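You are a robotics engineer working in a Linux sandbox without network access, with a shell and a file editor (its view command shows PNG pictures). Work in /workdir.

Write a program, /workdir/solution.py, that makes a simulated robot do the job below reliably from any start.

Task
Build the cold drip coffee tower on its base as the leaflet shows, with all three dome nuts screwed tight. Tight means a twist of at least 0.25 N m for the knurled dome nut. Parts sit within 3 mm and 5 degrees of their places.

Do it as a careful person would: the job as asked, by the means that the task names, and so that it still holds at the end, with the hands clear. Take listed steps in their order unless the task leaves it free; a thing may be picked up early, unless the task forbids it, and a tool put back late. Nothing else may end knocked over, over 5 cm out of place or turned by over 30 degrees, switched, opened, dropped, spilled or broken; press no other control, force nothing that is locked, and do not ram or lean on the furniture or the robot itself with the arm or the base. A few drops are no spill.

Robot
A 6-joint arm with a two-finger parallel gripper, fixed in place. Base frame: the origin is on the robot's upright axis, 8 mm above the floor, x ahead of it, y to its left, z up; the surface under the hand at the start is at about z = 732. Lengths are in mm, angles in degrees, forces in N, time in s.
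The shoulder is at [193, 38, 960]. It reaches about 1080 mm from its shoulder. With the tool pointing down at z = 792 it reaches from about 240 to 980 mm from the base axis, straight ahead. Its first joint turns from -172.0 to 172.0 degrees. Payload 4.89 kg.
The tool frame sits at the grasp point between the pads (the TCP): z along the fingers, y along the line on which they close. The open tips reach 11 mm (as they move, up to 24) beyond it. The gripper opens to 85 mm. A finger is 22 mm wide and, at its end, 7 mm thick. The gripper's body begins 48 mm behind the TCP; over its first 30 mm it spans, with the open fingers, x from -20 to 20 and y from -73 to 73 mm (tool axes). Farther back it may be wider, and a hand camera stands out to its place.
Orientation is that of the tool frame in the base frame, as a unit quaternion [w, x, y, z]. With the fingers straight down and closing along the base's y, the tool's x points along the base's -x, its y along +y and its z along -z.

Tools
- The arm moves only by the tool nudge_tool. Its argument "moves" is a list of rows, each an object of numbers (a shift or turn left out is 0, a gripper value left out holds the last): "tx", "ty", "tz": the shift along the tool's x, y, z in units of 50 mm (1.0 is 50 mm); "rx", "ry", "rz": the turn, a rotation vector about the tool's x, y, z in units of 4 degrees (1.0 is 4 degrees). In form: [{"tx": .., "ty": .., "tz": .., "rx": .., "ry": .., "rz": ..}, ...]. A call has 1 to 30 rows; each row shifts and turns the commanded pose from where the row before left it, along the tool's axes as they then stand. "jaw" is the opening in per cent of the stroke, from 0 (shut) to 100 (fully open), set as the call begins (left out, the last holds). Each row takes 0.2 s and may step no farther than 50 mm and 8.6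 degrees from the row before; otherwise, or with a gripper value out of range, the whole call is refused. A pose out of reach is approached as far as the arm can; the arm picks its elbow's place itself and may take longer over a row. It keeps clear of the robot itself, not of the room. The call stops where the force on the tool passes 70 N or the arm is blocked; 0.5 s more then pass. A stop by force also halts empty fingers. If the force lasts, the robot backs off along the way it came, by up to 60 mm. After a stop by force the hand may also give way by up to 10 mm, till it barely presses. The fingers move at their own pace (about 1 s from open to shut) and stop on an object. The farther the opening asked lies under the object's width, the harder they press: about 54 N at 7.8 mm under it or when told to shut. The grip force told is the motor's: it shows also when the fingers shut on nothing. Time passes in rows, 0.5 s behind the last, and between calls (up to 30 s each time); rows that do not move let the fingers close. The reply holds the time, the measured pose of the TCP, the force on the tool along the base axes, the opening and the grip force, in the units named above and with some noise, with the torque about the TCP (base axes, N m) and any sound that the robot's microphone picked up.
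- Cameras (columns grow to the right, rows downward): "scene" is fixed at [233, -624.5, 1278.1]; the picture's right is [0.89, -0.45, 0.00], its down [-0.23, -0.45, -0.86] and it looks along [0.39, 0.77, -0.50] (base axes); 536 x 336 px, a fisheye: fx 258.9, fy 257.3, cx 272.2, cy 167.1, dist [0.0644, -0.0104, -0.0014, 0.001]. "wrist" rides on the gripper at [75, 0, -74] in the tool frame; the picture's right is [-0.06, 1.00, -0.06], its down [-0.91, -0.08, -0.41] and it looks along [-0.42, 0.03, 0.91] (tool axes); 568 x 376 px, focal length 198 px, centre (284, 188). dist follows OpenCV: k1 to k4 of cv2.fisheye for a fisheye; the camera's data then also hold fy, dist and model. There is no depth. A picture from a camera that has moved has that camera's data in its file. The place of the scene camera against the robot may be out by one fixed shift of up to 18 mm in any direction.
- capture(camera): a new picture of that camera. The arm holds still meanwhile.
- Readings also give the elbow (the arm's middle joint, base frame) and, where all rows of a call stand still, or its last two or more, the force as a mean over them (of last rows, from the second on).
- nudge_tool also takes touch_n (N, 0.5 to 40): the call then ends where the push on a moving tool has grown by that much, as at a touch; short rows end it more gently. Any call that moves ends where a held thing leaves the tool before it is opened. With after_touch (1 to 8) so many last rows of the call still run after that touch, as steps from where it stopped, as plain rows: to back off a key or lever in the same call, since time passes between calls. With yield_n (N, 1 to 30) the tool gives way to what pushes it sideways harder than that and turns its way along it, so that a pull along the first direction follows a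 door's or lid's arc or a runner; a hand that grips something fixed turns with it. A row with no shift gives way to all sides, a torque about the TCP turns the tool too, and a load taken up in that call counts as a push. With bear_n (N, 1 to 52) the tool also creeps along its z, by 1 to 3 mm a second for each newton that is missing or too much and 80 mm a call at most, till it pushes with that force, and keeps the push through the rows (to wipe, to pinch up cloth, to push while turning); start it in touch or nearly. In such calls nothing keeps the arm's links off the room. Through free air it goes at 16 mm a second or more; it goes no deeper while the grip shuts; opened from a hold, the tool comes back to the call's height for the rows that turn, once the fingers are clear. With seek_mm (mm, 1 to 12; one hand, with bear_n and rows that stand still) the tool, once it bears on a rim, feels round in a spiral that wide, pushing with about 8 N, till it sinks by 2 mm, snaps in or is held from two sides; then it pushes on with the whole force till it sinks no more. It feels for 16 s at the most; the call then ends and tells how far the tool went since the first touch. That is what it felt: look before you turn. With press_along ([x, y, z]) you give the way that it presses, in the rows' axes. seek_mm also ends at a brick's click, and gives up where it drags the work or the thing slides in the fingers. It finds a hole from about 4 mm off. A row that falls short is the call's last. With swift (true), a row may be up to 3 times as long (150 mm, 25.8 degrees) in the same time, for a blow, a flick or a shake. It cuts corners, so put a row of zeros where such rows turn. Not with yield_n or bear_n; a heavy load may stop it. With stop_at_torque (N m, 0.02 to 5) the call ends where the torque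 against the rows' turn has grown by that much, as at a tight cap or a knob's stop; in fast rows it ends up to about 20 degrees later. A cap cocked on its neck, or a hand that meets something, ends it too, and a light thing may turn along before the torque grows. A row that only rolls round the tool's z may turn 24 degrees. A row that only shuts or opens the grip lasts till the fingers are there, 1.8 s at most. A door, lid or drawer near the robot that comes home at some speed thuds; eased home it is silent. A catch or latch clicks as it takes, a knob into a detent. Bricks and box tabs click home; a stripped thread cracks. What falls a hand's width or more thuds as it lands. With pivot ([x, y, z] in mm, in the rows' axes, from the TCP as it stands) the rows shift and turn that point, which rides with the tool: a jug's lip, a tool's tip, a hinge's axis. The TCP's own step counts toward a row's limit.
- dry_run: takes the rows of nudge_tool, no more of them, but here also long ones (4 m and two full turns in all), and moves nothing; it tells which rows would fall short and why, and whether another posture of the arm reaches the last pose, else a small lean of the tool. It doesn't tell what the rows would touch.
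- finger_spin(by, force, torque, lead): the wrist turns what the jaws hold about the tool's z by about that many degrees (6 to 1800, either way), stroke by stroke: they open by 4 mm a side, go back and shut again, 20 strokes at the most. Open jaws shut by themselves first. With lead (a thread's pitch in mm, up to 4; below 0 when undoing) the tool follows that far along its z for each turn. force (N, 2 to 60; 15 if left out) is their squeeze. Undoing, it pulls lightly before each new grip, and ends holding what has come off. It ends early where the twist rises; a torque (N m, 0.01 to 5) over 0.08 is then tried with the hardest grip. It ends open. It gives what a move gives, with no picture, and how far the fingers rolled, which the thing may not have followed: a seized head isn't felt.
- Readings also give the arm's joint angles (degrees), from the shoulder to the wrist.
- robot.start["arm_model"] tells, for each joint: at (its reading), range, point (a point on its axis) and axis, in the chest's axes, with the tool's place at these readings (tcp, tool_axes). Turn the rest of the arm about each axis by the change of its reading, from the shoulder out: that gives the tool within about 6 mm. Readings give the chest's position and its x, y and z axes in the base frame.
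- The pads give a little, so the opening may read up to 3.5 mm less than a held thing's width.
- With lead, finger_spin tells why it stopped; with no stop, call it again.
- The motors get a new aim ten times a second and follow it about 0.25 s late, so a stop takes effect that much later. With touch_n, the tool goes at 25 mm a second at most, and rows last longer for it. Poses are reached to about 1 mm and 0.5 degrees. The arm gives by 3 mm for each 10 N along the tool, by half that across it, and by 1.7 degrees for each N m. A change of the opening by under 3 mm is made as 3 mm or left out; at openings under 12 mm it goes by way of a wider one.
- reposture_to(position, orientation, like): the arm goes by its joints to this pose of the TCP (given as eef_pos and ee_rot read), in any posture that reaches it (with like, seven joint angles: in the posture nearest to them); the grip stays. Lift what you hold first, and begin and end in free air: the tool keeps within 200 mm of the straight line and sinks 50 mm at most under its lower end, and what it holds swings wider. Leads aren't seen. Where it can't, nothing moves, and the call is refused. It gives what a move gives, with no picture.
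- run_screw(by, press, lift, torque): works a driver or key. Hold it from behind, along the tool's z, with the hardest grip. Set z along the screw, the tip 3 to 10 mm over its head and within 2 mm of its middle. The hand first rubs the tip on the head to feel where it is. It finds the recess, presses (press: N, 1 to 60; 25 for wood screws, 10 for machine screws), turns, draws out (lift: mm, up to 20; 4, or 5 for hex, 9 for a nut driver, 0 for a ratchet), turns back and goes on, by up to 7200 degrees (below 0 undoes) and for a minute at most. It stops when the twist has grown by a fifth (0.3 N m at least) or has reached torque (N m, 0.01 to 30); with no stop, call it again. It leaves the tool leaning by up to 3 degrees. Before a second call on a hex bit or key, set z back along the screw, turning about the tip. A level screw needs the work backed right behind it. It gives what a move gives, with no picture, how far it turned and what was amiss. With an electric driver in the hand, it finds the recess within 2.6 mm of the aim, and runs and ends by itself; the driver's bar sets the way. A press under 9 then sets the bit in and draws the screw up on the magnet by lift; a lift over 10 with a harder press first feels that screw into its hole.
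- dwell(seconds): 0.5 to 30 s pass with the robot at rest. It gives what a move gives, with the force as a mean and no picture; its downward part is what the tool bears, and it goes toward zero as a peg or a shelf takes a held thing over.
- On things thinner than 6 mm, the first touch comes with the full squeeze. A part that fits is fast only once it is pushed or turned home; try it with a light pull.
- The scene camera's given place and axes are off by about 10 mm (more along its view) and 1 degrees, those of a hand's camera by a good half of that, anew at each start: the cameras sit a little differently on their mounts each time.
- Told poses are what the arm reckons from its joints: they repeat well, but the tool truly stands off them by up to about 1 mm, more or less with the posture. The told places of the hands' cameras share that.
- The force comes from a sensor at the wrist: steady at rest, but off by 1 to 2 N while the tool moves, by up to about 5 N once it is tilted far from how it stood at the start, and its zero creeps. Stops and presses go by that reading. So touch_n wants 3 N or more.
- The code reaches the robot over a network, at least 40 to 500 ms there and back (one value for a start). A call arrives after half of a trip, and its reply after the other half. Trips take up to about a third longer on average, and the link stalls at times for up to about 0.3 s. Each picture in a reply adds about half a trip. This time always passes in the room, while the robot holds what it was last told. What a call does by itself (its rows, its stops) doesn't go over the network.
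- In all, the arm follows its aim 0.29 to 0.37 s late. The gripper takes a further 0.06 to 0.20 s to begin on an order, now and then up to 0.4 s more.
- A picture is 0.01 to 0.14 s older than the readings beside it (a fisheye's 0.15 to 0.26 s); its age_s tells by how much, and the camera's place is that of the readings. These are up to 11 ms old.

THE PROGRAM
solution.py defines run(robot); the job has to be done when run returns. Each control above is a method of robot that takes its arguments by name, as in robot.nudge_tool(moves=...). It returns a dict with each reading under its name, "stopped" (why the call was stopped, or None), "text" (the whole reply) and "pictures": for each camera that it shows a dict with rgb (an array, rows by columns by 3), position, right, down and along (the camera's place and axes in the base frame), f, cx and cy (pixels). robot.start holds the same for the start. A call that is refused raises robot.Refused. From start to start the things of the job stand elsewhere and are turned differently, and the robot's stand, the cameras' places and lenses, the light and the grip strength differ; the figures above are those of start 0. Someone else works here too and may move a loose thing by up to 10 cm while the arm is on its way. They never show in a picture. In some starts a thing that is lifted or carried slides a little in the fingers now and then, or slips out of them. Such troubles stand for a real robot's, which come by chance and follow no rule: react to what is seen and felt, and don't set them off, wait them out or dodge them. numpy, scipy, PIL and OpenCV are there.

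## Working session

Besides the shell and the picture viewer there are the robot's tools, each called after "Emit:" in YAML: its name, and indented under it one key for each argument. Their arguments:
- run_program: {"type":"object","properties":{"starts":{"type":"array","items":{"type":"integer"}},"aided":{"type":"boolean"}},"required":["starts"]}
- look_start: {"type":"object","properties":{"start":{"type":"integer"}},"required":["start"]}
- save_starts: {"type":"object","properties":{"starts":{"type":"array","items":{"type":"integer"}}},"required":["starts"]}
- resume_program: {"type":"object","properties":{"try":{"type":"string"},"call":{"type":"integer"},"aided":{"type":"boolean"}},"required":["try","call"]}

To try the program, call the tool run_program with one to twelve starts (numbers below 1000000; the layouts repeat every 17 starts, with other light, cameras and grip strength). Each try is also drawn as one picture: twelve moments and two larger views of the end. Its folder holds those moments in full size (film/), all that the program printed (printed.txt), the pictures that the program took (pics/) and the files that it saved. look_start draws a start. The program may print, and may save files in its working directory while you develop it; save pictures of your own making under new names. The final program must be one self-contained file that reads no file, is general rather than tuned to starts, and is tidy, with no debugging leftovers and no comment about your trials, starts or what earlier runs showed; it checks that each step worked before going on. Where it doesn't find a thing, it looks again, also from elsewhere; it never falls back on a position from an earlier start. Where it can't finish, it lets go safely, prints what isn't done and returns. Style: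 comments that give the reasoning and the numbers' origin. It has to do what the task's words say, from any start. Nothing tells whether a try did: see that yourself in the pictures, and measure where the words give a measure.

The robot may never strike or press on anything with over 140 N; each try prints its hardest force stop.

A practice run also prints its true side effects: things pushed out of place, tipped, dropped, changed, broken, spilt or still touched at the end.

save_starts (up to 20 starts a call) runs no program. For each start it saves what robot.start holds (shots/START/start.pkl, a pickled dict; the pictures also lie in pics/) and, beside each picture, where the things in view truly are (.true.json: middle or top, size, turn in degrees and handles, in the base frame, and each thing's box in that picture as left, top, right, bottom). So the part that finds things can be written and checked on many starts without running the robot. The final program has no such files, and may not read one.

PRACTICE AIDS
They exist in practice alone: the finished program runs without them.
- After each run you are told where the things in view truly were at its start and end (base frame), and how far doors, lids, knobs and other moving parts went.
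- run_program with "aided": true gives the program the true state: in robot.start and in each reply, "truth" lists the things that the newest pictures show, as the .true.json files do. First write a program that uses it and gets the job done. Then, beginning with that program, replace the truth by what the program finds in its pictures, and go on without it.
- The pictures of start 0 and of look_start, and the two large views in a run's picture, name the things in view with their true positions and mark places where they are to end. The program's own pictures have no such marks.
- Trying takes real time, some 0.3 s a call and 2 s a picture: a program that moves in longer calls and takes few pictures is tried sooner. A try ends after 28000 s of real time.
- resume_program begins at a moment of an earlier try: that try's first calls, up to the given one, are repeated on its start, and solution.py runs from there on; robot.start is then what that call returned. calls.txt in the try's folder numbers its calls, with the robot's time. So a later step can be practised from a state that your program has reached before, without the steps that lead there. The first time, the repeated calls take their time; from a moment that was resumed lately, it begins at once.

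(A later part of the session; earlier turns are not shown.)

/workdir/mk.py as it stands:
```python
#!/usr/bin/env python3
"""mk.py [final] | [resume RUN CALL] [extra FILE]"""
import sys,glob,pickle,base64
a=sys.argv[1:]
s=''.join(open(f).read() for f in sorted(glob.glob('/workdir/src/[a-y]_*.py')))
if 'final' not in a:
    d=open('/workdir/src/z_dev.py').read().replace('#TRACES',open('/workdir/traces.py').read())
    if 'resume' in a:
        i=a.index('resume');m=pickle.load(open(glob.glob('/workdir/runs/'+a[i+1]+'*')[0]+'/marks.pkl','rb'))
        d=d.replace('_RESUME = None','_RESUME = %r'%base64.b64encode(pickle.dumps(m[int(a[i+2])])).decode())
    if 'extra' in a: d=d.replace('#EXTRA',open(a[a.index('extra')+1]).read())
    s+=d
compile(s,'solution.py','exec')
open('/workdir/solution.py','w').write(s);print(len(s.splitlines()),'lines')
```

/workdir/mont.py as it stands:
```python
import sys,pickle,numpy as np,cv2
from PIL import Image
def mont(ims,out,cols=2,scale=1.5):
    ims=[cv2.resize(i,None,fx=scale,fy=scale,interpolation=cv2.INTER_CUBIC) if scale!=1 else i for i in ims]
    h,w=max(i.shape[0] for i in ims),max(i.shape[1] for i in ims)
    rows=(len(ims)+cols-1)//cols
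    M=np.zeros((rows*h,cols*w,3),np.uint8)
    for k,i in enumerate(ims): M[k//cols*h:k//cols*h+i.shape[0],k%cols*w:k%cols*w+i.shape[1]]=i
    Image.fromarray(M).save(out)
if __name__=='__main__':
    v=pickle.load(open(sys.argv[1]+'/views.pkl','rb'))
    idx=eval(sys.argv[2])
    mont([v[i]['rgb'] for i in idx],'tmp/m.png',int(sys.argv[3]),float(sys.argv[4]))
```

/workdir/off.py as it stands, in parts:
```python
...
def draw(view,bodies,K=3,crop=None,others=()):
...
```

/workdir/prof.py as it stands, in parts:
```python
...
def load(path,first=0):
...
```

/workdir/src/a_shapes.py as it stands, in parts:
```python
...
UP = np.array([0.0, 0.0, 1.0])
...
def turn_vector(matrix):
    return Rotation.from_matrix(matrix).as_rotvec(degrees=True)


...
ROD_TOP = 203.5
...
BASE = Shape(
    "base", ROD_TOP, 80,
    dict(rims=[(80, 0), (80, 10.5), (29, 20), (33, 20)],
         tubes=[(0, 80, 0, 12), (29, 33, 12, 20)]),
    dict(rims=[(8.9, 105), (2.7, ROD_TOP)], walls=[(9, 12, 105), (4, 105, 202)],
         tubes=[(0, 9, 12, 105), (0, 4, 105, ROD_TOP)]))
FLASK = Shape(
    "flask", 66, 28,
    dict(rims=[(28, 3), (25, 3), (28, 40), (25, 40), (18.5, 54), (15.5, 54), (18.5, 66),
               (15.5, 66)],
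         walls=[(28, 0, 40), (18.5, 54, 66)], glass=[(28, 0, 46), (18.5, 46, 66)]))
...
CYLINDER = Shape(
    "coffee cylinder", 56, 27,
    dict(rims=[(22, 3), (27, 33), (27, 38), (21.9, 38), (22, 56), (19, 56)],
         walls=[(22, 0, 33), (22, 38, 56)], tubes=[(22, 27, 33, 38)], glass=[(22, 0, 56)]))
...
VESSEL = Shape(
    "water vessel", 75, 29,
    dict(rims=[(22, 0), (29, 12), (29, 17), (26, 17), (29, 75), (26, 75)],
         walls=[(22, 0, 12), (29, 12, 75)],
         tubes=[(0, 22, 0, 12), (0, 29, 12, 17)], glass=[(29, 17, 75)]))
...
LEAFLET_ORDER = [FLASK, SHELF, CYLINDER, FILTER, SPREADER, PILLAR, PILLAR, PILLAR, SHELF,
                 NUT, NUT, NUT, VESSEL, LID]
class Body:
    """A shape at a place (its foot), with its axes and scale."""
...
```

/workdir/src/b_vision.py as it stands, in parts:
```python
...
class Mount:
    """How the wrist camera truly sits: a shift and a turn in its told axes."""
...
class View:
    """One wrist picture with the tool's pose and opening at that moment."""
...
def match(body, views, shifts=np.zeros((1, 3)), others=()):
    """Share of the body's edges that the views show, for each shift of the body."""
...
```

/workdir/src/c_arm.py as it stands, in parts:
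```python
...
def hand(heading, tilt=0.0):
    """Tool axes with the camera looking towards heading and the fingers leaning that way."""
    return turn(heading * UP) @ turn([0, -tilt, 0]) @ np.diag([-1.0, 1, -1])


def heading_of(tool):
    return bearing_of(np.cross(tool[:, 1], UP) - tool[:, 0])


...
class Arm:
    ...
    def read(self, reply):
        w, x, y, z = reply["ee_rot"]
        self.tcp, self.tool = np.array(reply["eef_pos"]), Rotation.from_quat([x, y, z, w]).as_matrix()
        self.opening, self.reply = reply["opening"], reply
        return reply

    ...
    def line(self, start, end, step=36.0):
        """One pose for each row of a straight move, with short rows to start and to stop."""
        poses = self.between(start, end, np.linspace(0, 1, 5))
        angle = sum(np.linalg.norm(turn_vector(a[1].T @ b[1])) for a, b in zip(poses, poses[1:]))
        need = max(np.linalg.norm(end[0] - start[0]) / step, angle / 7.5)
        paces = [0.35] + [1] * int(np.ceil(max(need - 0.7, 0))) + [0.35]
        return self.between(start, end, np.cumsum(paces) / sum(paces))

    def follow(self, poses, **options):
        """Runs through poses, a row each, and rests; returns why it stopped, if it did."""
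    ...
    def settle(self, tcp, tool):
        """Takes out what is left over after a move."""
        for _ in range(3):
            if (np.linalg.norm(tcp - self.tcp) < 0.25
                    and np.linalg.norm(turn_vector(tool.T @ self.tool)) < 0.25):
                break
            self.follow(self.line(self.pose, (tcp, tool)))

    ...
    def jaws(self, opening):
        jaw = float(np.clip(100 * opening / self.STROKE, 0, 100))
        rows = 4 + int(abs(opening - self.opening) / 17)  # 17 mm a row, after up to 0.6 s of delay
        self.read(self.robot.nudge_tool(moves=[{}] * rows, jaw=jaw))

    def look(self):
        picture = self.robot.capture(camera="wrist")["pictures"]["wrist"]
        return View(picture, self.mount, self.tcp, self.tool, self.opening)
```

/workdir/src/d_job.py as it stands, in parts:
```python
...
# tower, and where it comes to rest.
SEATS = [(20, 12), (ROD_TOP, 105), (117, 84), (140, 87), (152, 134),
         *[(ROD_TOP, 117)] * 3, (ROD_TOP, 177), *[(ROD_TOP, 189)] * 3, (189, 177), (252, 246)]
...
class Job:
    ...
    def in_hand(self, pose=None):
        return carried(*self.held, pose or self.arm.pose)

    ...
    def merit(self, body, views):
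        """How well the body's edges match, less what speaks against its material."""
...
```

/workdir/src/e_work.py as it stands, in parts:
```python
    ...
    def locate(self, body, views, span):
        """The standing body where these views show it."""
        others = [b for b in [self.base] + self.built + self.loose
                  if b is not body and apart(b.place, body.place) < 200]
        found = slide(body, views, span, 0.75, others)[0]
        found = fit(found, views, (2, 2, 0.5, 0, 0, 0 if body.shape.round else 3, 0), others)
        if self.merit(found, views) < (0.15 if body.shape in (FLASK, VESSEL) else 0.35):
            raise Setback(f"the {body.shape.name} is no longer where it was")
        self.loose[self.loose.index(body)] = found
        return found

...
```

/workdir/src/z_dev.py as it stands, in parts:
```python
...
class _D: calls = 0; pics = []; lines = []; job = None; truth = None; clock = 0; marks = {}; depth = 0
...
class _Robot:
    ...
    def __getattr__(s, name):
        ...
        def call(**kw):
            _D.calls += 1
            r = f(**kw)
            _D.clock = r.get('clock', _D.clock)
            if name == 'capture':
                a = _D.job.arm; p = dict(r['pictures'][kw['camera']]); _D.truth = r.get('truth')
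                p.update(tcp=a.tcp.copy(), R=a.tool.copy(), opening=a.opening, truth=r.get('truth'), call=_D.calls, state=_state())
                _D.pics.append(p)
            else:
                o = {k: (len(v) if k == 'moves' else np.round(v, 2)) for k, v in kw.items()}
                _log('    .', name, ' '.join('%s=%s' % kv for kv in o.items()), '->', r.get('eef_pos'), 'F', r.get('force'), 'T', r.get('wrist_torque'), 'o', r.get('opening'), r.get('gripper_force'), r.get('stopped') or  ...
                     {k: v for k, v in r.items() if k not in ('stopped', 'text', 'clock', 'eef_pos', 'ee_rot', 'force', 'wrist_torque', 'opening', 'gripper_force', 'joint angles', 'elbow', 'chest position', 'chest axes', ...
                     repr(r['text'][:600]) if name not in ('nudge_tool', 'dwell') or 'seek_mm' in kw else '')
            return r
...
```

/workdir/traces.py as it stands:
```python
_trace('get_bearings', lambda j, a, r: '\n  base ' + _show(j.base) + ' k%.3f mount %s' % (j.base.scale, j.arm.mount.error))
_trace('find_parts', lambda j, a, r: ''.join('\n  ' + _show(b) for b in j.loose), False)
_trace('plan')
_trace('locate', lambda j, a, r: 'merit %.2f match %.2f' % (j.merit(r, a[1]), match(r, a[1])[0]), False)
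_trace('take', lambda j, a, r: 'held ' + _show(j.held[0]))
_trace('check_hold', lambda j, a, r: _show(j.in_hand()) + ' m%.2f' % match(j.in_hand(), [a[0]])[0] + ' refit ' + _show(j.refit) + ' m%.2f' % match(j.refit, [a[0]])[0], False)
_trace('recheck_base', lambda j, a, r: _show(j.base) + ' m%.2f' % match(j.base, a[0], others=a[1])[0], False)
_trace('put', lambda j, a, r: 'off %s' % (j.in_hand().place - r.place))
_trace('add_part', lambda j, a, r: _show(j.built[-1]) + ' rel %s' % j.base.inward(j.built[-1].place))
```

```bash
cd /workdir && cat >> off.py <<'E'
from PIL import Image
_SH={s.name:s for s in LEAFLET_ORDER+[BASE]}
def unpack(x):
    if isinstance(x, tuple) and x and isinstance(x[0], str):
        if x[0] == 'BODY': return Body(_SH[x[1]], *x[2:])
        if x[0] == 'ARR': return np.array(x[1]).reshape(x[2])
    if isinstance(x, (list, tuple)): return type(x)(unpack(y) for y in x)
    return x
class Fake:
    start=pickle.load(open('/workdir/shots/0/start.pkl','rb'))
class Run:
    def __init__(s,name):
        s.d=sorted(glob.glob('/workdir/runs/'+name+'*'),key=len)[0];s.meta=pickle.load(open(s.d+'/meta.pkl','rb'))
        s.mount=Mount();s.mount.error=unpack(s.meta[-1]['state']['mount']);s.mount.known=True
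    def view(s,i):
        p=dict(s.meta[i]);p['rgb']=np.array(Image.open(s.d+'/pics/%03d_wrist.png'%p['call']).convert('RGB'))
        return View(p,s.mount,p['tcp'],p['R'],p['opening'])
    def job(s,i):
        j=Job(Fake());j.arm.mount=s.mount;p=s.meta[i]
        for k,v in p['state'].items():
            if k!='mount': setattr(j,k,unpack(v))
        j.arm.tcp,j.arm.tool,j.arm.opening=p['tcp'],p['R'],p['opening']
        return j
    def truth(s,i,name=''):
        return [o for o in s.meta[i]['truth'] or [] if name in o['name']]
E
python3 - <<'E'
from off import *
r=Run('009');j=r.job(39);v=r.view(39);b=[b for b in j.loose if b.shape is CYLINDER][0]
print(match(b,[v]),j.merit(b,[v]),r.truth(39,'cyl'))
mont([draw(v,[b],2),draw(r.view(26),[r.job(26).in_hand(),r.job(26).base],2),draw(r.view(34),[r.job(34).in_hand(),r.job(34).base],2),draw(r.view(25),[r.job(25).in_hand()],2)],'tmp/m.png',2,.8)
E
```

```text
Traceback (most recent call last):
  File "<stdin>", line 1, in <module>
  File "/workdir/off.py", line 4, in <module>
    for f in sorted(glob.glob('/workdir/src/[a-y]_*.py')): exec(compile(open(f).read(),f,'exec'))
                                                                ~~~~~~~^^^^^^^^^^^^^^^^^^^^^^^^^
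  File "/workdir/src/e_work.py", line 4
    def lookout(self, pose):
IndentationError: unexpected indent
```

View /workdir/tmp/m.png

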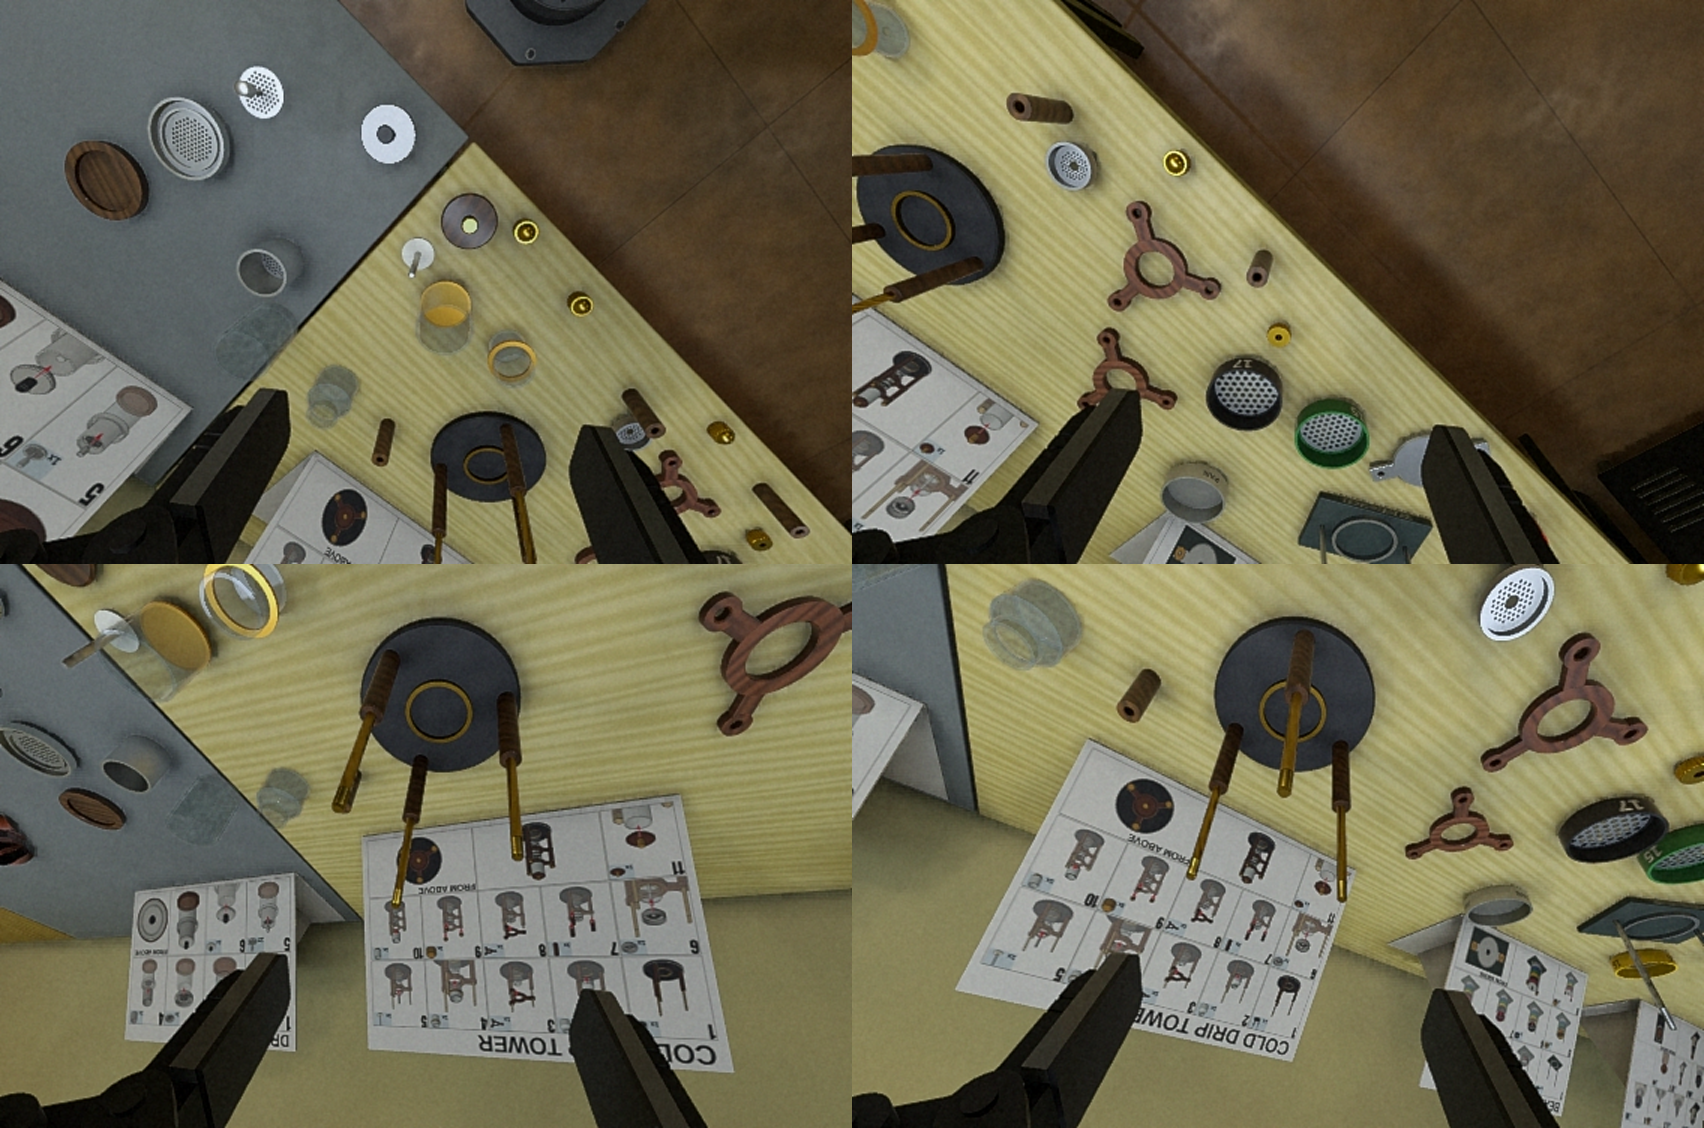

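```bash
cd /workdir && sed -i "4s#.*#open('/workdir/tmp/core.py','w').write(''.join(open(f).read() for f in sorted(glob.glob('/workdir/src/[a-y]_*.py'))));exec(compile(open('/workdir/tmp/core.py').read(),'/workdir/tmp/core.py','exec'))#" off.py && rm tmp/m.png && python3 - <<'E'
from off import *
r=Run('009');j=r.job(39);v=r.view(39);b=[b for b in j.loose if b.shape is CYLINDER][0]
print(match(b,[v]),j.merit(b,[v]),r.truth(39,'cyl'))
mont([draw(v,[b],3),draw(r.view(26),[r.job(26).in_hand(),r.job(26).base],3),draw(r.view(34),[r.job(34).in_hand(),r.job(34).base],3),draw(r.view(25),[r.job(25).in_hand()],3)],'tmp/m.png',2,.5)
E
```

```text
Traceback (most recent call last):
  File "<stdin>", line 2, in <module>
  File "/workdir/off.py", line 34, in view
    p=dict(s.meta[i]);p['rgb']=np.array(Image.open(s.d+'/pics/%03d_wrist.png'%p['call']).convert('RGB'))
                                        ~~~~~~~~~~^^^^^^^^^^^^^^^^^^^^^^^^^^^^^^^^^^^^^^
FileNotFoundError: [Errno 2] No such file or directory: '/workdir/runs/009_start1/pics/108_wrist.png'
```

View /workdir/tmp/m.png

```text
The path /workdir/tmp/m.png does not exist. Please provide a valid path.
```

```bash
cd /workdir && ls runs/009_start1/pics | grep png | tr '\n' ' '; tail -5 runs/009_start1/calls.txt; ls -la runs/009_start1; du -sh runs/009_start1
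```

```text
000_scene.png 000_wrist.png 002_wrist.png 005_wrist.png 007_wrist.png 010_wrist.png 012_wrist.png 015_wrist.png 017_wrist.png 020_wrist.png 022_wrist.png 025_wrist.png 027_wrist.png 030_wrist.png 032_wrist.png 035_wrist.png 037_wrist.png 040_wrist.png 042_wrist.png 045_wrist.png 047_wrist.png 050_wrist.png 052_wrist.png 058_wrist.png 061_wrist.png 064_wrist.png 070_wrist.png 073_wrist.png 076_wrist.png 087_wrist.png 089_wrist.png 093_wrist.png 095_wrist.png 098_wrist.png 104_wrist.png 106_wrist.png 109_wrist.png 120_wrist.png 123_wrist.png 126_wrist.png 129_wrist.png 132_wrist.png 104 210.4 s nudge_tool
105 210.5 s capture
106 212.0 s nudge_tool
107 214.0 s nudge_tool
108 214.1 s capture
total 1832
drwxr-xr-x  4 agent agent    4096 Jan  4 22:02 .
drwxr-xr-x 24 agent agent    4096 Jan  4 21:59 ..
-rw-r--r--  1 agent agent    2208 Jan  1  1970 calls.txt
drwxr-xr-x  2 agent agent    4096 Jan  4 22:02 film
-rw-r--r--  1 agent agent 1527993 Jan  1  1970 film.png
-rw-r--r--  1 agent agent   18531 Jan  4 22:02 log.txt
-rw-r--r--  1 agent agent   24010 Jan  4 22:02 marks.pkl
-rw-r--r--  1 agent agent  205772 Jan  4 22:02 meta.pkl
drwxr-xr-x  2 agent agent    4096 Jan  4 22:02 pics
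-rw-r--r--  1 agent agent     108 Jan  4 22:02 printed.txt
-rw-r--r--  1 agent agent   64623 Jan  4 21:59 solution.py
19M	runs/009_start1
```

```bash
cd /workdir && python3 - <<'E'
s=open('off.py').read()
s=s.replace("np.array(Image.open(s.d+'/pics/%03d_wrist.png'%p['call']).convert('RGB'))","np.array(Image.open(sorted(glob.glob(s.d+'/pics/*_wrist.png'),key=lambda f:(len(f),f))[-len(s.meta):][i]).convert('RGB'))")
open('off.py','w').write(s)
E
python3 - <<'E'
from off import *
r=Run('009');j=r.job(39);v=r.view(39);b=[b for b in j.loose if b.shape is CYLINDER][0]
print(match(b,[v]),j.merit(b,[v]),r.truth(39,'cyl'))
mont([draw(v,[b],3),draw(r.view(26),[r.job(26).in_hand(),r.job(26).base],3),draw(r.view(34),[r.job(34).in_hand(),r.job(34).base],3),draw(r.view(25),[r.job(25).in_hand()],3)],'tmp/m.png',2,.5)
E
```

```text
[0.64] 0.27497044335431636 [{'name': 'coffee cylinder', 'centre': [652.0, -120.0, 769.0], 'size': [51.0, 51.0, 54.0], 'yaw': -114.0, 'tilt': 0, 'foot_top_z': [742.0, 796.0]}]
```

View /workdir/tmp/m.png

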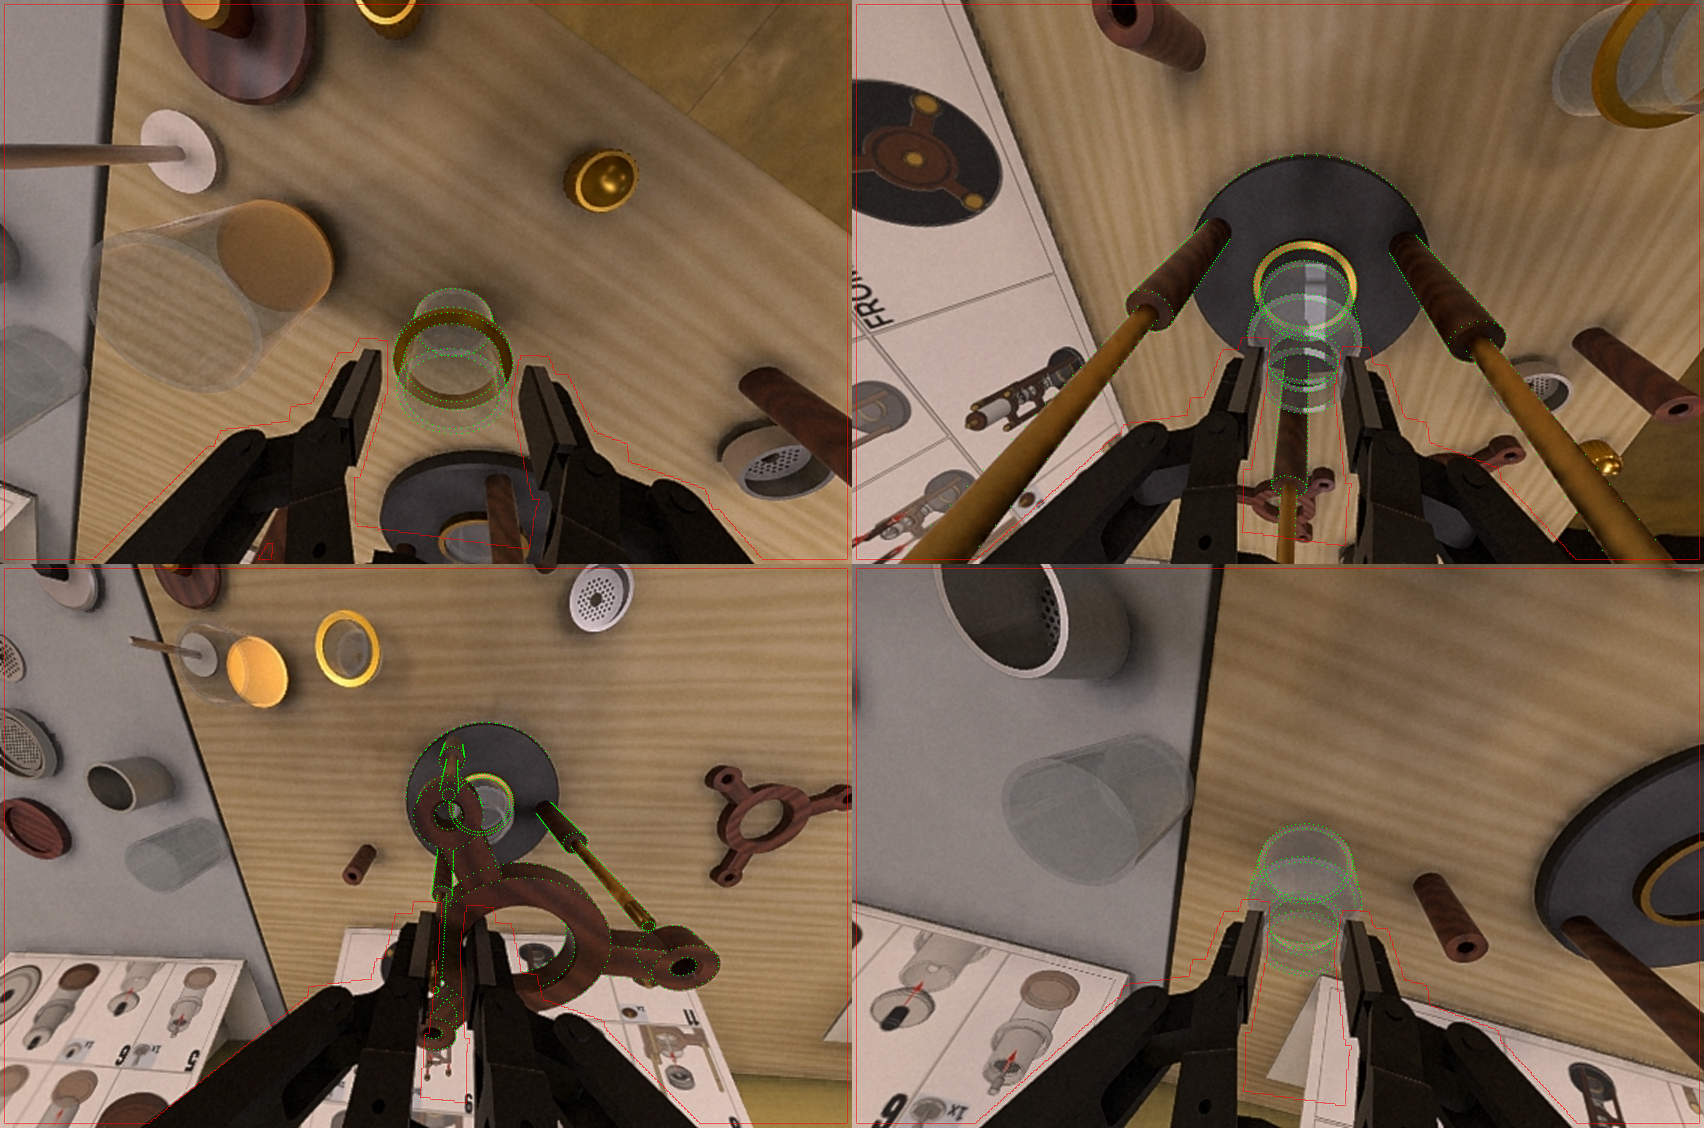

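```bash
cd /workdir && python3 - <<'E'
s=open('src/e_work.py').read()
s=s.replace("if self.merit(found, views) < (0.15 if body.shape in (FLASK, VESSEL) else 0.35):","if match(found, views, others=others)[0] < (0.2 if body.shape in (FLASK, VESSEL) else 0.4):")
open('src/e_work.py','w').write(s)
s=open('src/c_arm.py').read()
s=s.replace('''        """Takes out what is left over after a move."""
        for _ in range(3):
            if (np.linalg.norm(tcp - self.tcp) < 0.25
                    and np.linalg.norm(turn_vector(tool.T @ self.tool)) < 0.25):''','''        """Repeats a move till it ends within the 1 mm and 0.5 degrees by which moves scatter."""
        for _ in range(4):
            if (np.linalg.norm(tcp - self.tcp) < 0.8
                    and np.linalg.norm(turn_vector(tool.T @ self.tool)) < 0.4):''')
open('src/c_arm.py','w').write(s)
s=open('src/z_dev.py').read()
s=s.replace("'pictures', 'truth')}","'pictures', 'truth', 'mean force', \"joints allow a turn about the tool's z of\")}").replace("r.get('stopped') or ''","(r.get('stopped') or '')[:110]")
open('src/z_dev.py','w').write(s)
s=open('src/d_job.py').read()
s=s.replace("SEATS = [(20, 12), (ROD_TOP, 105),","SEATS = [(20, 14), (ROD_TOP, 105),")
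open('src/d_job.py','w').write(s)
E
./mk.py resume 009 100
```

```text
1311 lines
```

Emit:
resume_program:
  try: "009_start1"
  call: 100
  aided: true

```text
start 1: the program ran to its end; ended at 556 s after 190 calls; force stops 0; side effects: tower nut2 is still touched; picture: runs/010_start1/film.png
truly, at the start (base frame, mm): drip flask middle [735.0, -324.0, 773.0], turned 99.0 degrees; tower shelf middle [1001.0, 81.0, 747.0], turned 101.0 degrees; tower shelf middle [866.0, 122.0, 747.0], turned -134.0 degrees; coffee cylinder middle [652.0, -120.0, 769.0], turned -114.0 degrees; ceramic filter middle [550.0, -234.0, 777.0], turned 8.0 degrees; drip spreader middle [754.0, 52.0, 750.0], turned 68.0 degrees; tower pillar middle [830.0, 252.0, 771.0], turned 177.0 degrees; tower pillar middle [705.0, 41.0, 771.0], turned 158.0 degrees; tower pillar middle [796.0, -256.0, 771.0], turned 174.0 degrees; water vessel middle [602.0, -199.0, 778.0], turned -107.0 degrees; tower lid middle [509.0, -184.0, 755.0], turned 158.0 degrees; knurled dome nut middle [587.0, -53.0, 752.0], turned -12.0 degrees; knurled dome nut middle [513.0, -127.0, 752.0], turned -69.0 degrees; knurled dome nut middle [739.0, 158.0, 752.0], turned -9.0 degrees; filter cup middle [575.0, -388.0, 765.0], turned -134.0 degrees; tasting glass middle [659.0, -403.0, 778.0], turned -133.0 degrees
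truly, at the end (base frame, mm): drip flask middle [829.0, -117.0, 787.0], turned 172.0 degrees; tower shelf middle [814.0, -113.0, 919.0], turned 76.0 degrees; tower shelf middle [834.0, -132.0, 850.0], turned -163.0 degrees; coffee cylinder middle [830.0, -117.0, 850.0], turned -116.0 degrees; ceramic filter middle [830.0, -117.0, 861.0], turned -9.0 degrees; drip spreader middle [830.0, -117.0, 880.0], turned 51.0 degrees; tower pillar middle [873.0, -71.0, 885.0], turned 156.0 degrees; tower pillar middle [767.0, -102.0, 885.0], turned 141.0 degrees; tower pillar middle [847.0, -179.0, 885.0], turned 180.0 degrees; water vessel middle [602.0, -199.0, 778.0], turned -107.0 degrees; tower lid middle [509.0, -184.0, 755.0], turned 158.0 degrees; knurled dome nut middle [587.0, -53.0, 752.0], turned -12.0 degrees; knurled dome nut middle [513.0, -127.0, 752.0], turned -69.0 degrees; knurled dome nut middle [873.0, -71.0, 945.0], turned -25.0 degrees; tower base middle [829.0, -117.0, 840.0], turned -163.0 degrees; drip tower leaflet middle [1056.0, -257.0, 870.0], turned -129.0 degrees
Not done: nut
built 9 calls 190 pics 62 clock 556 real 349 cpu 5
```

```bash
cd /workdir && grep -v "     \. " runs/010_start1/log.txt | grep -v "plan (\|locate" | sed 's/take (.*) => None/take/' | cut -c1-210; grep "touch_n" runs/010_start1/log.txt | grep stopped | cut -c1-150
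```

```text
[c0 p-1 t0] MARK add_part 0 built 2
[c12 p4 t219] check_hold  => None coffee cylinder@[ 652.28 -120.2   771.8 ] lean0.2 err[-0.7 -0.2 -0.2] tilt0 m0.65 refit coffee cylinder@[ 652.42 -120.13  771.86] lean0.4 err[-0.6 -0.1 -0.1] tilt0 m0.66
[c12 p4 t219] take held coffee cylinder@[ 652.6  -120.24  741.7 ] lean0.0 err[ -0.4  -0.2 -30.3] tilt0
[c12 p4 t219] MARK put 12 built 2
[c14 p5 t224] check_hold  => None coffee cylinder@[ 829.74 -116.9   866.  ] lean0.2 err[-0.3  0.1  0. ] tilt0 m0.62 refit coffee cylinder@[ 829.86 -116.93  866.23] lean0.6 err[-0.1  0.1  0.2] tilt0 m0.67
[c14 p5 t224] recheck_base  => None base@[ 829.17 -117.82  741.72] lean0.1 yaw46.67 err[ 0.2 -0.8 -0.3] tilt0 m0.67
[c19 p5 t234] put (-12.89) => coffee cylinder@[ 829.53 -117.31  822.8 ] lean0.0 err[ -0.5  -0.3 -43.2] tilt0 off [-0.13  0.01 -0.1 ]
[c25 p7 t246] add_part () => None coffee cylinder@[ 829.82 -117.18  822.56] lean0.1 err[-0.2 -0.2 -0.4] tilt0 rel [ 0.92  0.05 83.75]
[c25 p7 t246] MARK add_part 25 built 3
[c37 p12 t266] check_hold  => None ceramic filter@[ 549.92 -234.45  771.59] lean0.1 err[-0.1 -0.4  0.6] tilt0 m0.90 refit ceramic filter@[ 549.83 -234.27  771.66] lean0.2 err[-0.2 -0.3  0.7] tilt0 m0.88
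[c37 p12 t266] take held ceramic filter@[ 550.28 -234.64  741.69] lean0.0 err[  0.3  -0.6 -29.3] tilt0
[c37 p12 t266] MARK put 37 built 3
[c39 p13 t271] check_hold  => None ceramic filter@[ 829.84 -116.28  887.59] lean0.2 err[-0.2 -0.3  0.6] tilt0 m0.72 refit ceramic filter@[ 830.26 -116.44  887.43] lean0.5 err[ 0.3 -0.4  0.4] tilt0 m0.74
[c39 p13 t271] recheck_base  => None base@[ 829.06 -117.86  741.79] lean0.1 yaw46.76 err[ 0.1 -0.9 -0.2] tilt0 m0.67
[c43 p13 t280] put (-13.33) => ceramic filter@[ 829.71 -117.16  825.77] lean0.0 err[ -0.3  -1.2 -61.2] tilt0 off [-0.28 -0.48 -0.08]
[c49 p15 t291] add_part () => None ceramic filter@[ 829.56 -117.2   825.4 ] lean0.4 err[-0.4 -0.2 -0.6] tilt0 rel [ 0.79  0.14 86.62]
[c49 p15 t291] MARK add_part 49 built 4
[c61 p20 t311] check_hold  => None drip spreader@[753.64  51.19 772.27] lean0.2 err[-0.4 -0.8  0.3] tilt0 m0.61 refit drip spreader@[753.58  51.31 772.32] lean0.3 err[-0.4 -0.7  0.3] tilt0 m0.63
[c61 p20 t311] take held drip spreader@[753.6   51.35 741.77] lean0.0 err[ -0.4  -0.6 -30.2] tilt0
[c61 p20 t311] MARK put 61 built 4
[c63 p21 t316] check_hold  => None drip spreader@[ 829.64 -118.18  899.27] lean0.4 err[-0.4 -0.2  0.3] tilt0 m0.54 refit drip spreader@[ 829.48 -118.3   899.59] lean0.9 err[-0.5 -0.3  0.6] tilt0 m0.53
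[c63 p21 t316] recheck_base  => None base@[ 829.36 -117.78  741.66] lean0.1 yaw46.67 err[ 0.4 -0.8 -0.3] tilt0 m0.68
[c67 p21 t324] put (-13.24) => drip spreader@[ 830.05 -117.08  871.01] lean0.0 err[  0.    0.9 -28. ] tilt0 off [ 0.13 -0.06  0.47]
[c73 p23 t335] add_part () => None drip spreader@[ 830.6  -117.41  870.91] lean0.1 err[ 0.6 -0.4 -0.1] tilt0 rel [  1.01  -0.56 133.91]
[c73 p23 t335] MARK add_part 73 built 5
[c85 p28 t356] check_hold  => None pillar@[829.7  251.77 771.92] lean0.0 err[-0.3 -0.2 -0.1] tilt0 m0.80 refit pillar@[830.52 251.7  771.55] lean0.2 err[ 0.5 -0.3 -0.4] tilt0 m0.82
[c85 p28 t356] take held pillar@[830.2  251.87 741.72] lean0.0 err[  0.2  -0.1 -30.3] tilt0
[c85 p28 t356] MARK put 85 built 5
[c87 p29 t361] check_hold  => None pillar@[875.33 -72.21 948.62] lean0.1 err[ 0.3 -0.2  0.6] tilt0 m0.66 refit pillar@[876.02 -72.57 948.21] lean0.2 err[ 1.  -0.6  0.2] tilt0 m0.68
[c87 p29 t361] recheck_base  => None base@[ 829.19 -117.92  742.05] lean0.0 yaw46.65 err[ 0.2 -0.9  0. ] tilt0 m0.52
[c91 p29 t372] put (-3.33) => pillar@[873.   -71.54 854.93] lean0.0 err[ -2.    0.5 -93.1] tilt0 off [-0.07  0.44  0.89]
[c97 p31 t383] add_part () => None pillar@[873.09 -71.21 855.52] lean0.4 err[ 0.1 -0.2 -0.5] tilt0 rel [ 66.32   0.17 117.62]
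[c97 p31 t383] MARK add_part 97 built 6
[c109 p36 t404] check_hold  => None pillar@[ 795.52 -256.5   771.92] lean0.0 err[ 0.5 -0.5 -0.1] tilt0 m0.78 refit pillar@[ 795.97 -256.83  771.37] lean0.1 err[ 1.  -0.8 -0.6] tilt0 m0.80
[c109 p36 t404] take held pillar@[ 796.32 -256.7   741.72] lean0.0 err[  1.3  -0.7 -30.3] tilt0
[c109 p36 t404] MARK put 109 built 6
[c111 p37 t408] check_hold  => None pillar@[ 848.19 -178.45  950.22] lean0.2 err[ 0.2 -0.5  0.2] tilt0 m0.76 refit pillar@[ 848.69 -178.44  949.57] lean0.1 err[ 0.7 -0.4 -0.4] tilt0 m0.75
[c111 p37 t408] recheck_base  => None base@[ 828.84 -117.93  742.21] lean0.0 yaw46.84 err[-0.2 -0.9  0.2] tilt0 m0.67
[c115 p37 t418] put (-13.35) => pillar@[ 847.35 -178.83  855.18] lean0.0 err[ -0.7  -0.8 -94.8] tilt0 off [ 0.06 -0.41  0.74]
[c121 p39 t428] add_part () => None pillar@[ 848.05 -179.3   854.88] lean0.1 err[ 1.  -0.3 -1.1] tilt0 rel [-32.86 -58.02 116.69]
[c121 p39 t428] MARK add_part 121 built 7
[c133 p44 t449] check_hold  => None pillar@[705.59  40.43 770.84] lean0.0 err[ 0.6 -0.6 -0.2] tilt0 m0.85 refit pillar@[705.87  40.68 770.15] lean0.1 err[ 0.9 -0.3 -0.8] tilt0 m0.84
[c133 p44 t449] take held pillar@[705.39  40.63 741.64] lean0.0 err[  0.4  -0.4 -29.4] tilt0
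[c133 p44 t449] MARK put 133 built 7
[c135 p45 t453] check_hold  => None pillar@[ 766.12 -104.69  950.24] lean0.1 err[ 0.1 -0.7  0.2] tilt0 m0.52 refit pillar@[ 766.56 -105.19  949.78] lean0.1 err[ 0.6 -1.2 -0.2] tilt0 m0.57
[c135 p45 t453] recheck_base  => None base@[ 829.37 -118.05  742.18] lean0.1 yaw46.16 err[ 0.4 -1.   0.2] tilt0 m0.70
[c139 p45 t464] put (-13.16) => pillar@[ 767.58 -102.65  855.13] lean0.0 err[  1.6   1.3 -94.9] tilt0 off [-0.36 -0.24  0.42]
[c145 p47 t475] add_part () => None pillar@[ 767.22 -102.88  855.4 ] lean0.2 err[ 0.2  0.1 -0.6] tilt0 rel [-33.43  57.26 117.28]
[c145 p47 t475] MARK add_part 145 built 8
[c161 p52 t500] check_hold  => None shelf@[1016.66   83.28  771.12] lean0.0 yaw71.30 err[ 0.  -0.8  0.1] tilt0 m0.70 refit shelf@[1016.91   83.29  771.2 ] lean0.4 yaw71.23 err[ 0.3 -0.7  0.2] tilt0 m0.72
[c161 p52 t500] take held shelf@[1017.06   83.18  741.72] lean0.0 yaw71.30 err[  0.4  -0.9 -29.3] tilt0
[c161 p52 t500] MARK put 161 built 8
[c163 p53 t506] check_hold  => None shelf@[ 829.7  -119.6   949.84] lean0.3 yaw46.15 err[-0.8 -0.8  0.8] tilt1 m0.58 refit shelf@[ 829.86 -119.58  949.89] lean0.4 yaw46.20 err[-0.6 -0.7  0.9] tilt1 m0.59
[c163 p53 t506] recheck_base  => None base@[ 829.19 -118.06  741.94] lean0.1 yaw46.52 err[ 0.2 -1.1 -0.1] tilt0 m0.65
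[c167 p53 t514] put (16.16) => shelf@[ 829.2  -117.88  912.79] lean0.0 yaw46.52 err[ -1.3   1.  -36.2] tilt1 off [0.14 0.32 0.93]
[c173 p55 t525] add_part () => None shelf@[ 829.07 -117.3   913.69] lean0.2 yaw46.72 err[-0.5 -0.7 -0.3] tilt0 rel [  0.35   0.52 177.93]
[c173 p55 t525] MARK add_part 173 built 9
[c185 p60 t545] check_hold  => None dome nut@[739.61 157.62 771.69] lean0.1 err[ 0.6 -0.4  0.7] tilt0 m0.61 refit dome nut@[739.96 157.7  771.23] lean1.1 err[ 1.  -0.3  0.2] tilt0 m0.61
[c185 p60 t545] take held dome nut@[740.02 157.37 742.09] lean0.0 err[  1.   -0.6 -28.9] tilt0
[c185 p60 t545] MARK put 185 built 9
[c187 p61 t550] check_hold  => None dome nut@[873.79 -71.69 950.39] lean0.2 err[-0.2  0.3  0.4] tilt0 m0.53 refit dome nut@[873.83 -71.71 950.46] lean1.5 err[-0.2  0.3  0.5] tilt0 m0.69
[c187 p61 t550] recheck_base  => None base@[ 829.36 -117.77  742.25] lean0.0 yaw46.59 err[ 0.4 -0.8  0.3] tilt0 m0.57
[c190 p61 t556] put (-3.48) => dome nut@[873.1  -71.36 924.66] lean0.0 err[ -0.9   0.6 -25.3] tilt0 off [0.19 0.22 9.74]
[c190 p61 t556] !! add_part Setback: nut
[c19 p5 t234]     . nudge_tool moves=11 touch_n=5.0 -> [829.7, -117.2, 884.7] F [-0.5, -0.2, 1.4] T [0.03, -0.06, -0.02] o 42.4 90.5 stopped in row 9:
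[c43 p13 t280]     . nudge_tool moves=11 touch_n=5.0 -> [830.2, -117.8, 904.6] F [-0.4, -0.3, 1.2] T [0.05, -0.1, 0.01] o 6.4 93.3 stopped in row 9: t
[c67 p21 t324]     . nudge_tool moves=10 touch_n=5.0 -> [830.0, -116.9, 900.2] F [0.2, -0.3, 1.1] T [0.06, 0.05, 0.02] o 44.8 90.7 stopped in row 8: t
[c91 p29 t372]     . nudge_tool moves=11 touch_n=5.0 -> [873.0, -71.2, 915.0] F [0.3, -0.2, 1.7] T [0.02, 0.0, -0.01] o 21.1 90.1 stopped in row 9: th
[c115 p37 t418]     . nudge_tool moves=10 touch_n=5.0 -> [847.5, -179.1, 915.1] F [0.4, -0.3, 1.0] T [0.07, 0.04, 0.01] o 20.9 91.1 stopped in row 8: 
[c139 p45 t464]     . nudge_tool moves=11 touch_n=5.0 -> [766.8, -102.8, 915.2] F [0.2, -0.2, 1.5] T [0.06, 0.0, 0.01] o 21.1 89.8 stopped in row 9: t
[c167 p53 t514]     . nudge_tool moves=10 touch_n=5.0 -> [819.0, -92.3, 941.8] F [0.1, 0.0, 0.9] T [0.05, 0.0, 0.02] o 15.5 65.7 stopped in row 7: the
[c190 p61 t556]     . nudge_tool moves=3 touch_n=5.0 -> [873.1, -71.2, 960.9] F [0.6, 0.8, 1.3] T [-0.02, 0.02, 0.02] o 23.2 90.2 stopped in row 3: th
```

```bash
cd /workdir && head -2 runs/010_start1/calls.txt; tail -2 runs/010_start1/calls.txt; cat > x1.py <<'E'
def _run(robot):
    j=Job(robot);a=j.arm
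    def rep():
        a.look()
        print([(o['name'][-4:],o['centre'],o['yaw'],o['tilt']) for o in _D.truth if ('nut' in o['name'] and o['centre'][2]>800) or 'base' in o['name']])
    rep()
    for by in (180,360,720,720,720):
        r=a.read(robot.finger_spin(by=by,force=20,torque=0.35,lead=1.25))
        print(r['text'][:420].replace('\n',' | '),r['stopped'],r['eef_pos'],r['opening'],'head',round(heading_of(a.tool)))
        rep()
E
./mk.py resume 010 185 extra x1.py
```

```text
1 4.8 s nudge_tool
2 4.9 s capture
289 554.6 s nudge_tool
290 555.8 s nudge_tool
1321 lines
```

Emit:
resume_program:
  try: "010_start1"
  call: 290
  aided: true

```text
start 1: the program ran to its end; ended at 771 s after 11 calls; force stops 0; side effects: the hand isn't clear of tower nut2; picture: runs/011_start1/film.png
truly, at the start (base frame, mm): drip flask middle [735.0, -324.0, 773.0], turned 99.0 degrees; tower shelf middle [1001.0, 81.0, 747.0], turned 101.0 degrees; tower shelf middle [866.0, 122.0, 747.0], turned -134.0 degrees; coffee cylinder middle [652.0, -120.0, 769.0], turned -114.0 degrees; ceramic filter middle [550.0, -234.0, 777.0], turned 8.0 degrees; drip spreader middle [754.0, 52.0, 750.0], turned 68.0 degrees; tower pillar middle [830.0, 252.0, 771.0], turned 177.0 degrees; tower pillar middle [705.0, 41.0, 771.0], turned 158.0 degrees; tower pillar middle [796.0, -256.0, 771.0], turned 174.0 degrees; water vessel middle [602.0, -199.0, 778.0], turned -107.0 degrees; tower lid middle [509.0, -184.0, 755.0], turned 158.0 degrees; knurled dome nut middle [587.0, -53.0, 752.0], turned -12.0 degrees; knurled dome nut middle [513.0, -127.0, 752.0], turned -69.0 degrees; knurled dome nut middle [739.0, 158.0, 752.0], turned -9.0 degrees; filter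 cup middle [575.0, -388.0, 765.0], turned -134.0 degrees; tasting glass middle [659.0, -403.0, 778.0], turned -133.0 degrees
truly, at the end (base frame, mm): drip flask middle [831.0, -121.0, 787.0], turned 175.0 degrees; tower shelf middle [816.0, -118.0, 919.0], turned 80.0 degrees; tower shelf middle [838.0, -135.0, 850.0], turned -159.0 degrees; coffee cylinder middle [833.0, -121.0, 850.0], turned -112.0 degrees; ceramic filter middle [833.0, -121.0, 861.0], turned -5.0 degrees; drip spreader middle [833.0, -120.0, 880.0], turned 55.0 degrees; tower pillar middle [872.0, -72.0, 885.0], turned 160.0 degrees; tower pillar middle [769.0, -110.0, 885.0], turned 145.0 degrees; water vessel middle [602.0, -199.0, 778.0], turned -107.0 degrees; tower lid middle [509.0, -184.0, 755.0], turned 158.0 degrees; knurled dome nut middle [587.0, -53.0, 752.0], turned -12.0 degrees; knurled dome nut middle [513.0, -127.0, 752.0], turned -69.0 degrees; knurled dome nut middle [872.0, -72.0, 936.0], turned -150.0 degrees; tower base middle [832.0, -121.0, 840.0], turned -160.0 degrees; drip tower leaflet middle [1056.0, -257.0, 870.0], turned -129.0 degrees; black grading screen middle [1003.0, 246.0, 756.0], turned -83.0 degrees
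 head -4
[(' nut', [873.0, -71.0, 944.0], 155.0, 0), ('base', [829.0, -117.0, 840.0], -163.0, 0)]
clock: 605.6 | eef_pos: [873.1, -71.0, 959.1] | ee_rot: [-0.002, 0.031, 1.0, -0.001] | force: [0.0, -0.5, -0.1] | mean force: [0.09, -0.5, -0.12] | wrist_torque: [0.11, 0.02, -0.01] | opening: 34.9 | gripper_force: 0.1 | joint angles: [-14.4, 48.1, 0.0, 48.2, 96.1, 90.2, -10.8] | elbow: [368.0, -72.0, 1243.9] | chest position: [-0.0, 0.0, 960.1] | chest axes: [[1.0, 0.0, 0.0], [0.0, 1.0, 0.0], [0.0, 0.0, 1.0]] | fingers rolled: 360.0 | stroke None [873.1, -71.0, 959.1] 34.9 head -4
[(' nut', [873.0, -71.0, 943.0], 156.0, 0), ('base', [829.0, -117.0, 840.0], -163.0, 0)]
clock: 662.0 | eef_pos: [873.3, -71.2, 957.1] | ee_rot: [-0.003, 0.035, 0.999, 0.001] | force: [0.4, -0.6, -0.2] | mean force: [0.37, -0.62, -0.27] | wrist_torque: [0.13, 0.08, -0.02] | opening: 34.9 | gripper_force: 0.2 | joint angles: [-14.5, 48.3, 0.0, 48.0, 95.9, 90.0, -10.4] | elbow: [368.9, -72.0, 1242.9] | chest position: [-0.0, 0.0, 960.1] | chest axes: [[1.0, 0.0, 0.0], [0.0, 1.0, 0.0], [0.0, 0.0, 1.0]] | fingers rolled: 720.0 | stro None [873.3, -71.2, 957.1] 34.9 head -4
[(' nut', [873.0, -71.0, 941.0], 156.0, 0), ('base', [829.0, -117.0, 840.0], -163.0, 0)]
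clock: 718.1 | eef_pos: [873.3, -71.2, 955.0] | ee_rot: [-0.003, 0.034, 0.999, 0.001] | force: [0.4, -1.1, -0.4] | mean force: [0.23, -1.01, -0.25] | wrist_torque: [0.16, 0.06, 0.01] | opening: 34.9 | gripper_force: 0.1 | joint angles: [-14.5, 48.3, 0.0, 48.4, 96.4, 90.0, -10.5] | elbow: [368.9, -72.0, 1242.9] | chest position: [-0.0, 0.0, 960.1] | chest axes: [[1.0, 0.0, 0.0], [0.0, 1.0, 0.0], [0.0, 0.0, 1.0]] | fingers rolled: 720.0 | strok None [873.3, -71.2, 955.0] 34.9 head -4
[(' nut', [873.0, -71.0, 938.0], 157.0, 0), ('base', [829.0, -117.0, 840.0], -163.0, 0)]
clock: 771.0 | eef_pos: [873.8, -72.3, 953.4] | ee_rot: [-0.006, 0.58, 0.815, 0.006] | force: [0.7, -0.6, 0.1] | mean force: [0.08, -0.62, -0.04] | wrist_torque: [0.1, 0.14, -0.01] | opening: 34.4 | gripper_force: 0.1 | joint angles: [-14.8, 48.4, 0.0, 48.5, 96.4, 89.1, 56.2] | elbow: [369.2, -74.0, 1242.0] | chest position: [-0.0, 0.0, 960.1] | chest axes: [[1.0, 0.0, 0.0], [0.0, 1.0, 0.0], [0.0, 0.0, 1.0]] | fingers rolled: 644.0 | strokes: the twist at the wrist rose to the torque asked for [873.8, -72.3, 953.4] 34.4 head -71
[(' nut', [872.0, -72.0, 936.0], -150.0, 0), ('base', [832.0, -121.0, 840.0], -160.0, 0)]
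built 9 calls 11 pics 6 clock 771 real 477 cpu 0
```

```bash
cd /workdir && tail -4 runs/011_start1/calls.txt; cat > x1.py <<'E'
def _run(robot):
    j=Job(robot);a=j.arm
    def rep():
        a.look()
        print([(o['name'][-4:],o['centre'],o['yaw'],o['tilt']) for o in _D.truth if ('nut' in o['name'] and o['centre'][2]>800) or 'base' in o['name']])
    p=np.array([873.1,-71.2,954.0])
    def spin(by,dz,n,**k):
        return a.read(robot.nudge_tool(moves=[dict(rz=by/n/4,tz=dz/n/50)]*n+[{}],**k))
    for i in range(2):
        a.follow(a.line(a.pose,(p,hand(130))));a.settle(p,hand(130))
        a.jaws(20)
        for k in range(2):
            try: r=spin(145,.5,7,stop_at_torque=0.15)
            except robot.Refused as e:
                print(str(e)[:200]); r=spin(145,0,7,stop_at_torque=0.15)
            print(r['force'],r['wrist_torque'],r['opening'],r['gripper_force'],r['stopped'],r['clock'],r['eef_pos'])
        a.jaws(32);p[2]-=1
    a.follow(a.line(a.pose,(p,hand(30))));a.settle(p,hand(30));a.jaws(14);rep()
    out=[]
    for i in range(30):
        r=spin(3,0,2)
        out.append('%.0f:%.2f'%(heading_of(a.tool),r['wrist_torque'][2]))
    print(' '.join(out),r['force'])
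    rep()
    out=[]
    a.follow([(a.tcp-5*UP,a.tool)])
    for i in range(4):
        r=spin(3,0,2)
        out.append('%.0f:%.2f %s'%(heading_of(a.tool),r['wrist_torque'][2],r['force']))
    print(' '.join(out))
    rep()
E
./mk.py resume 010 185 extra x1.py
```

```text
298 718.1 s finger_spin
299 718.2 s capture
300 771.0 s finger_spin
301 771.1 s capture
1342 lines
```

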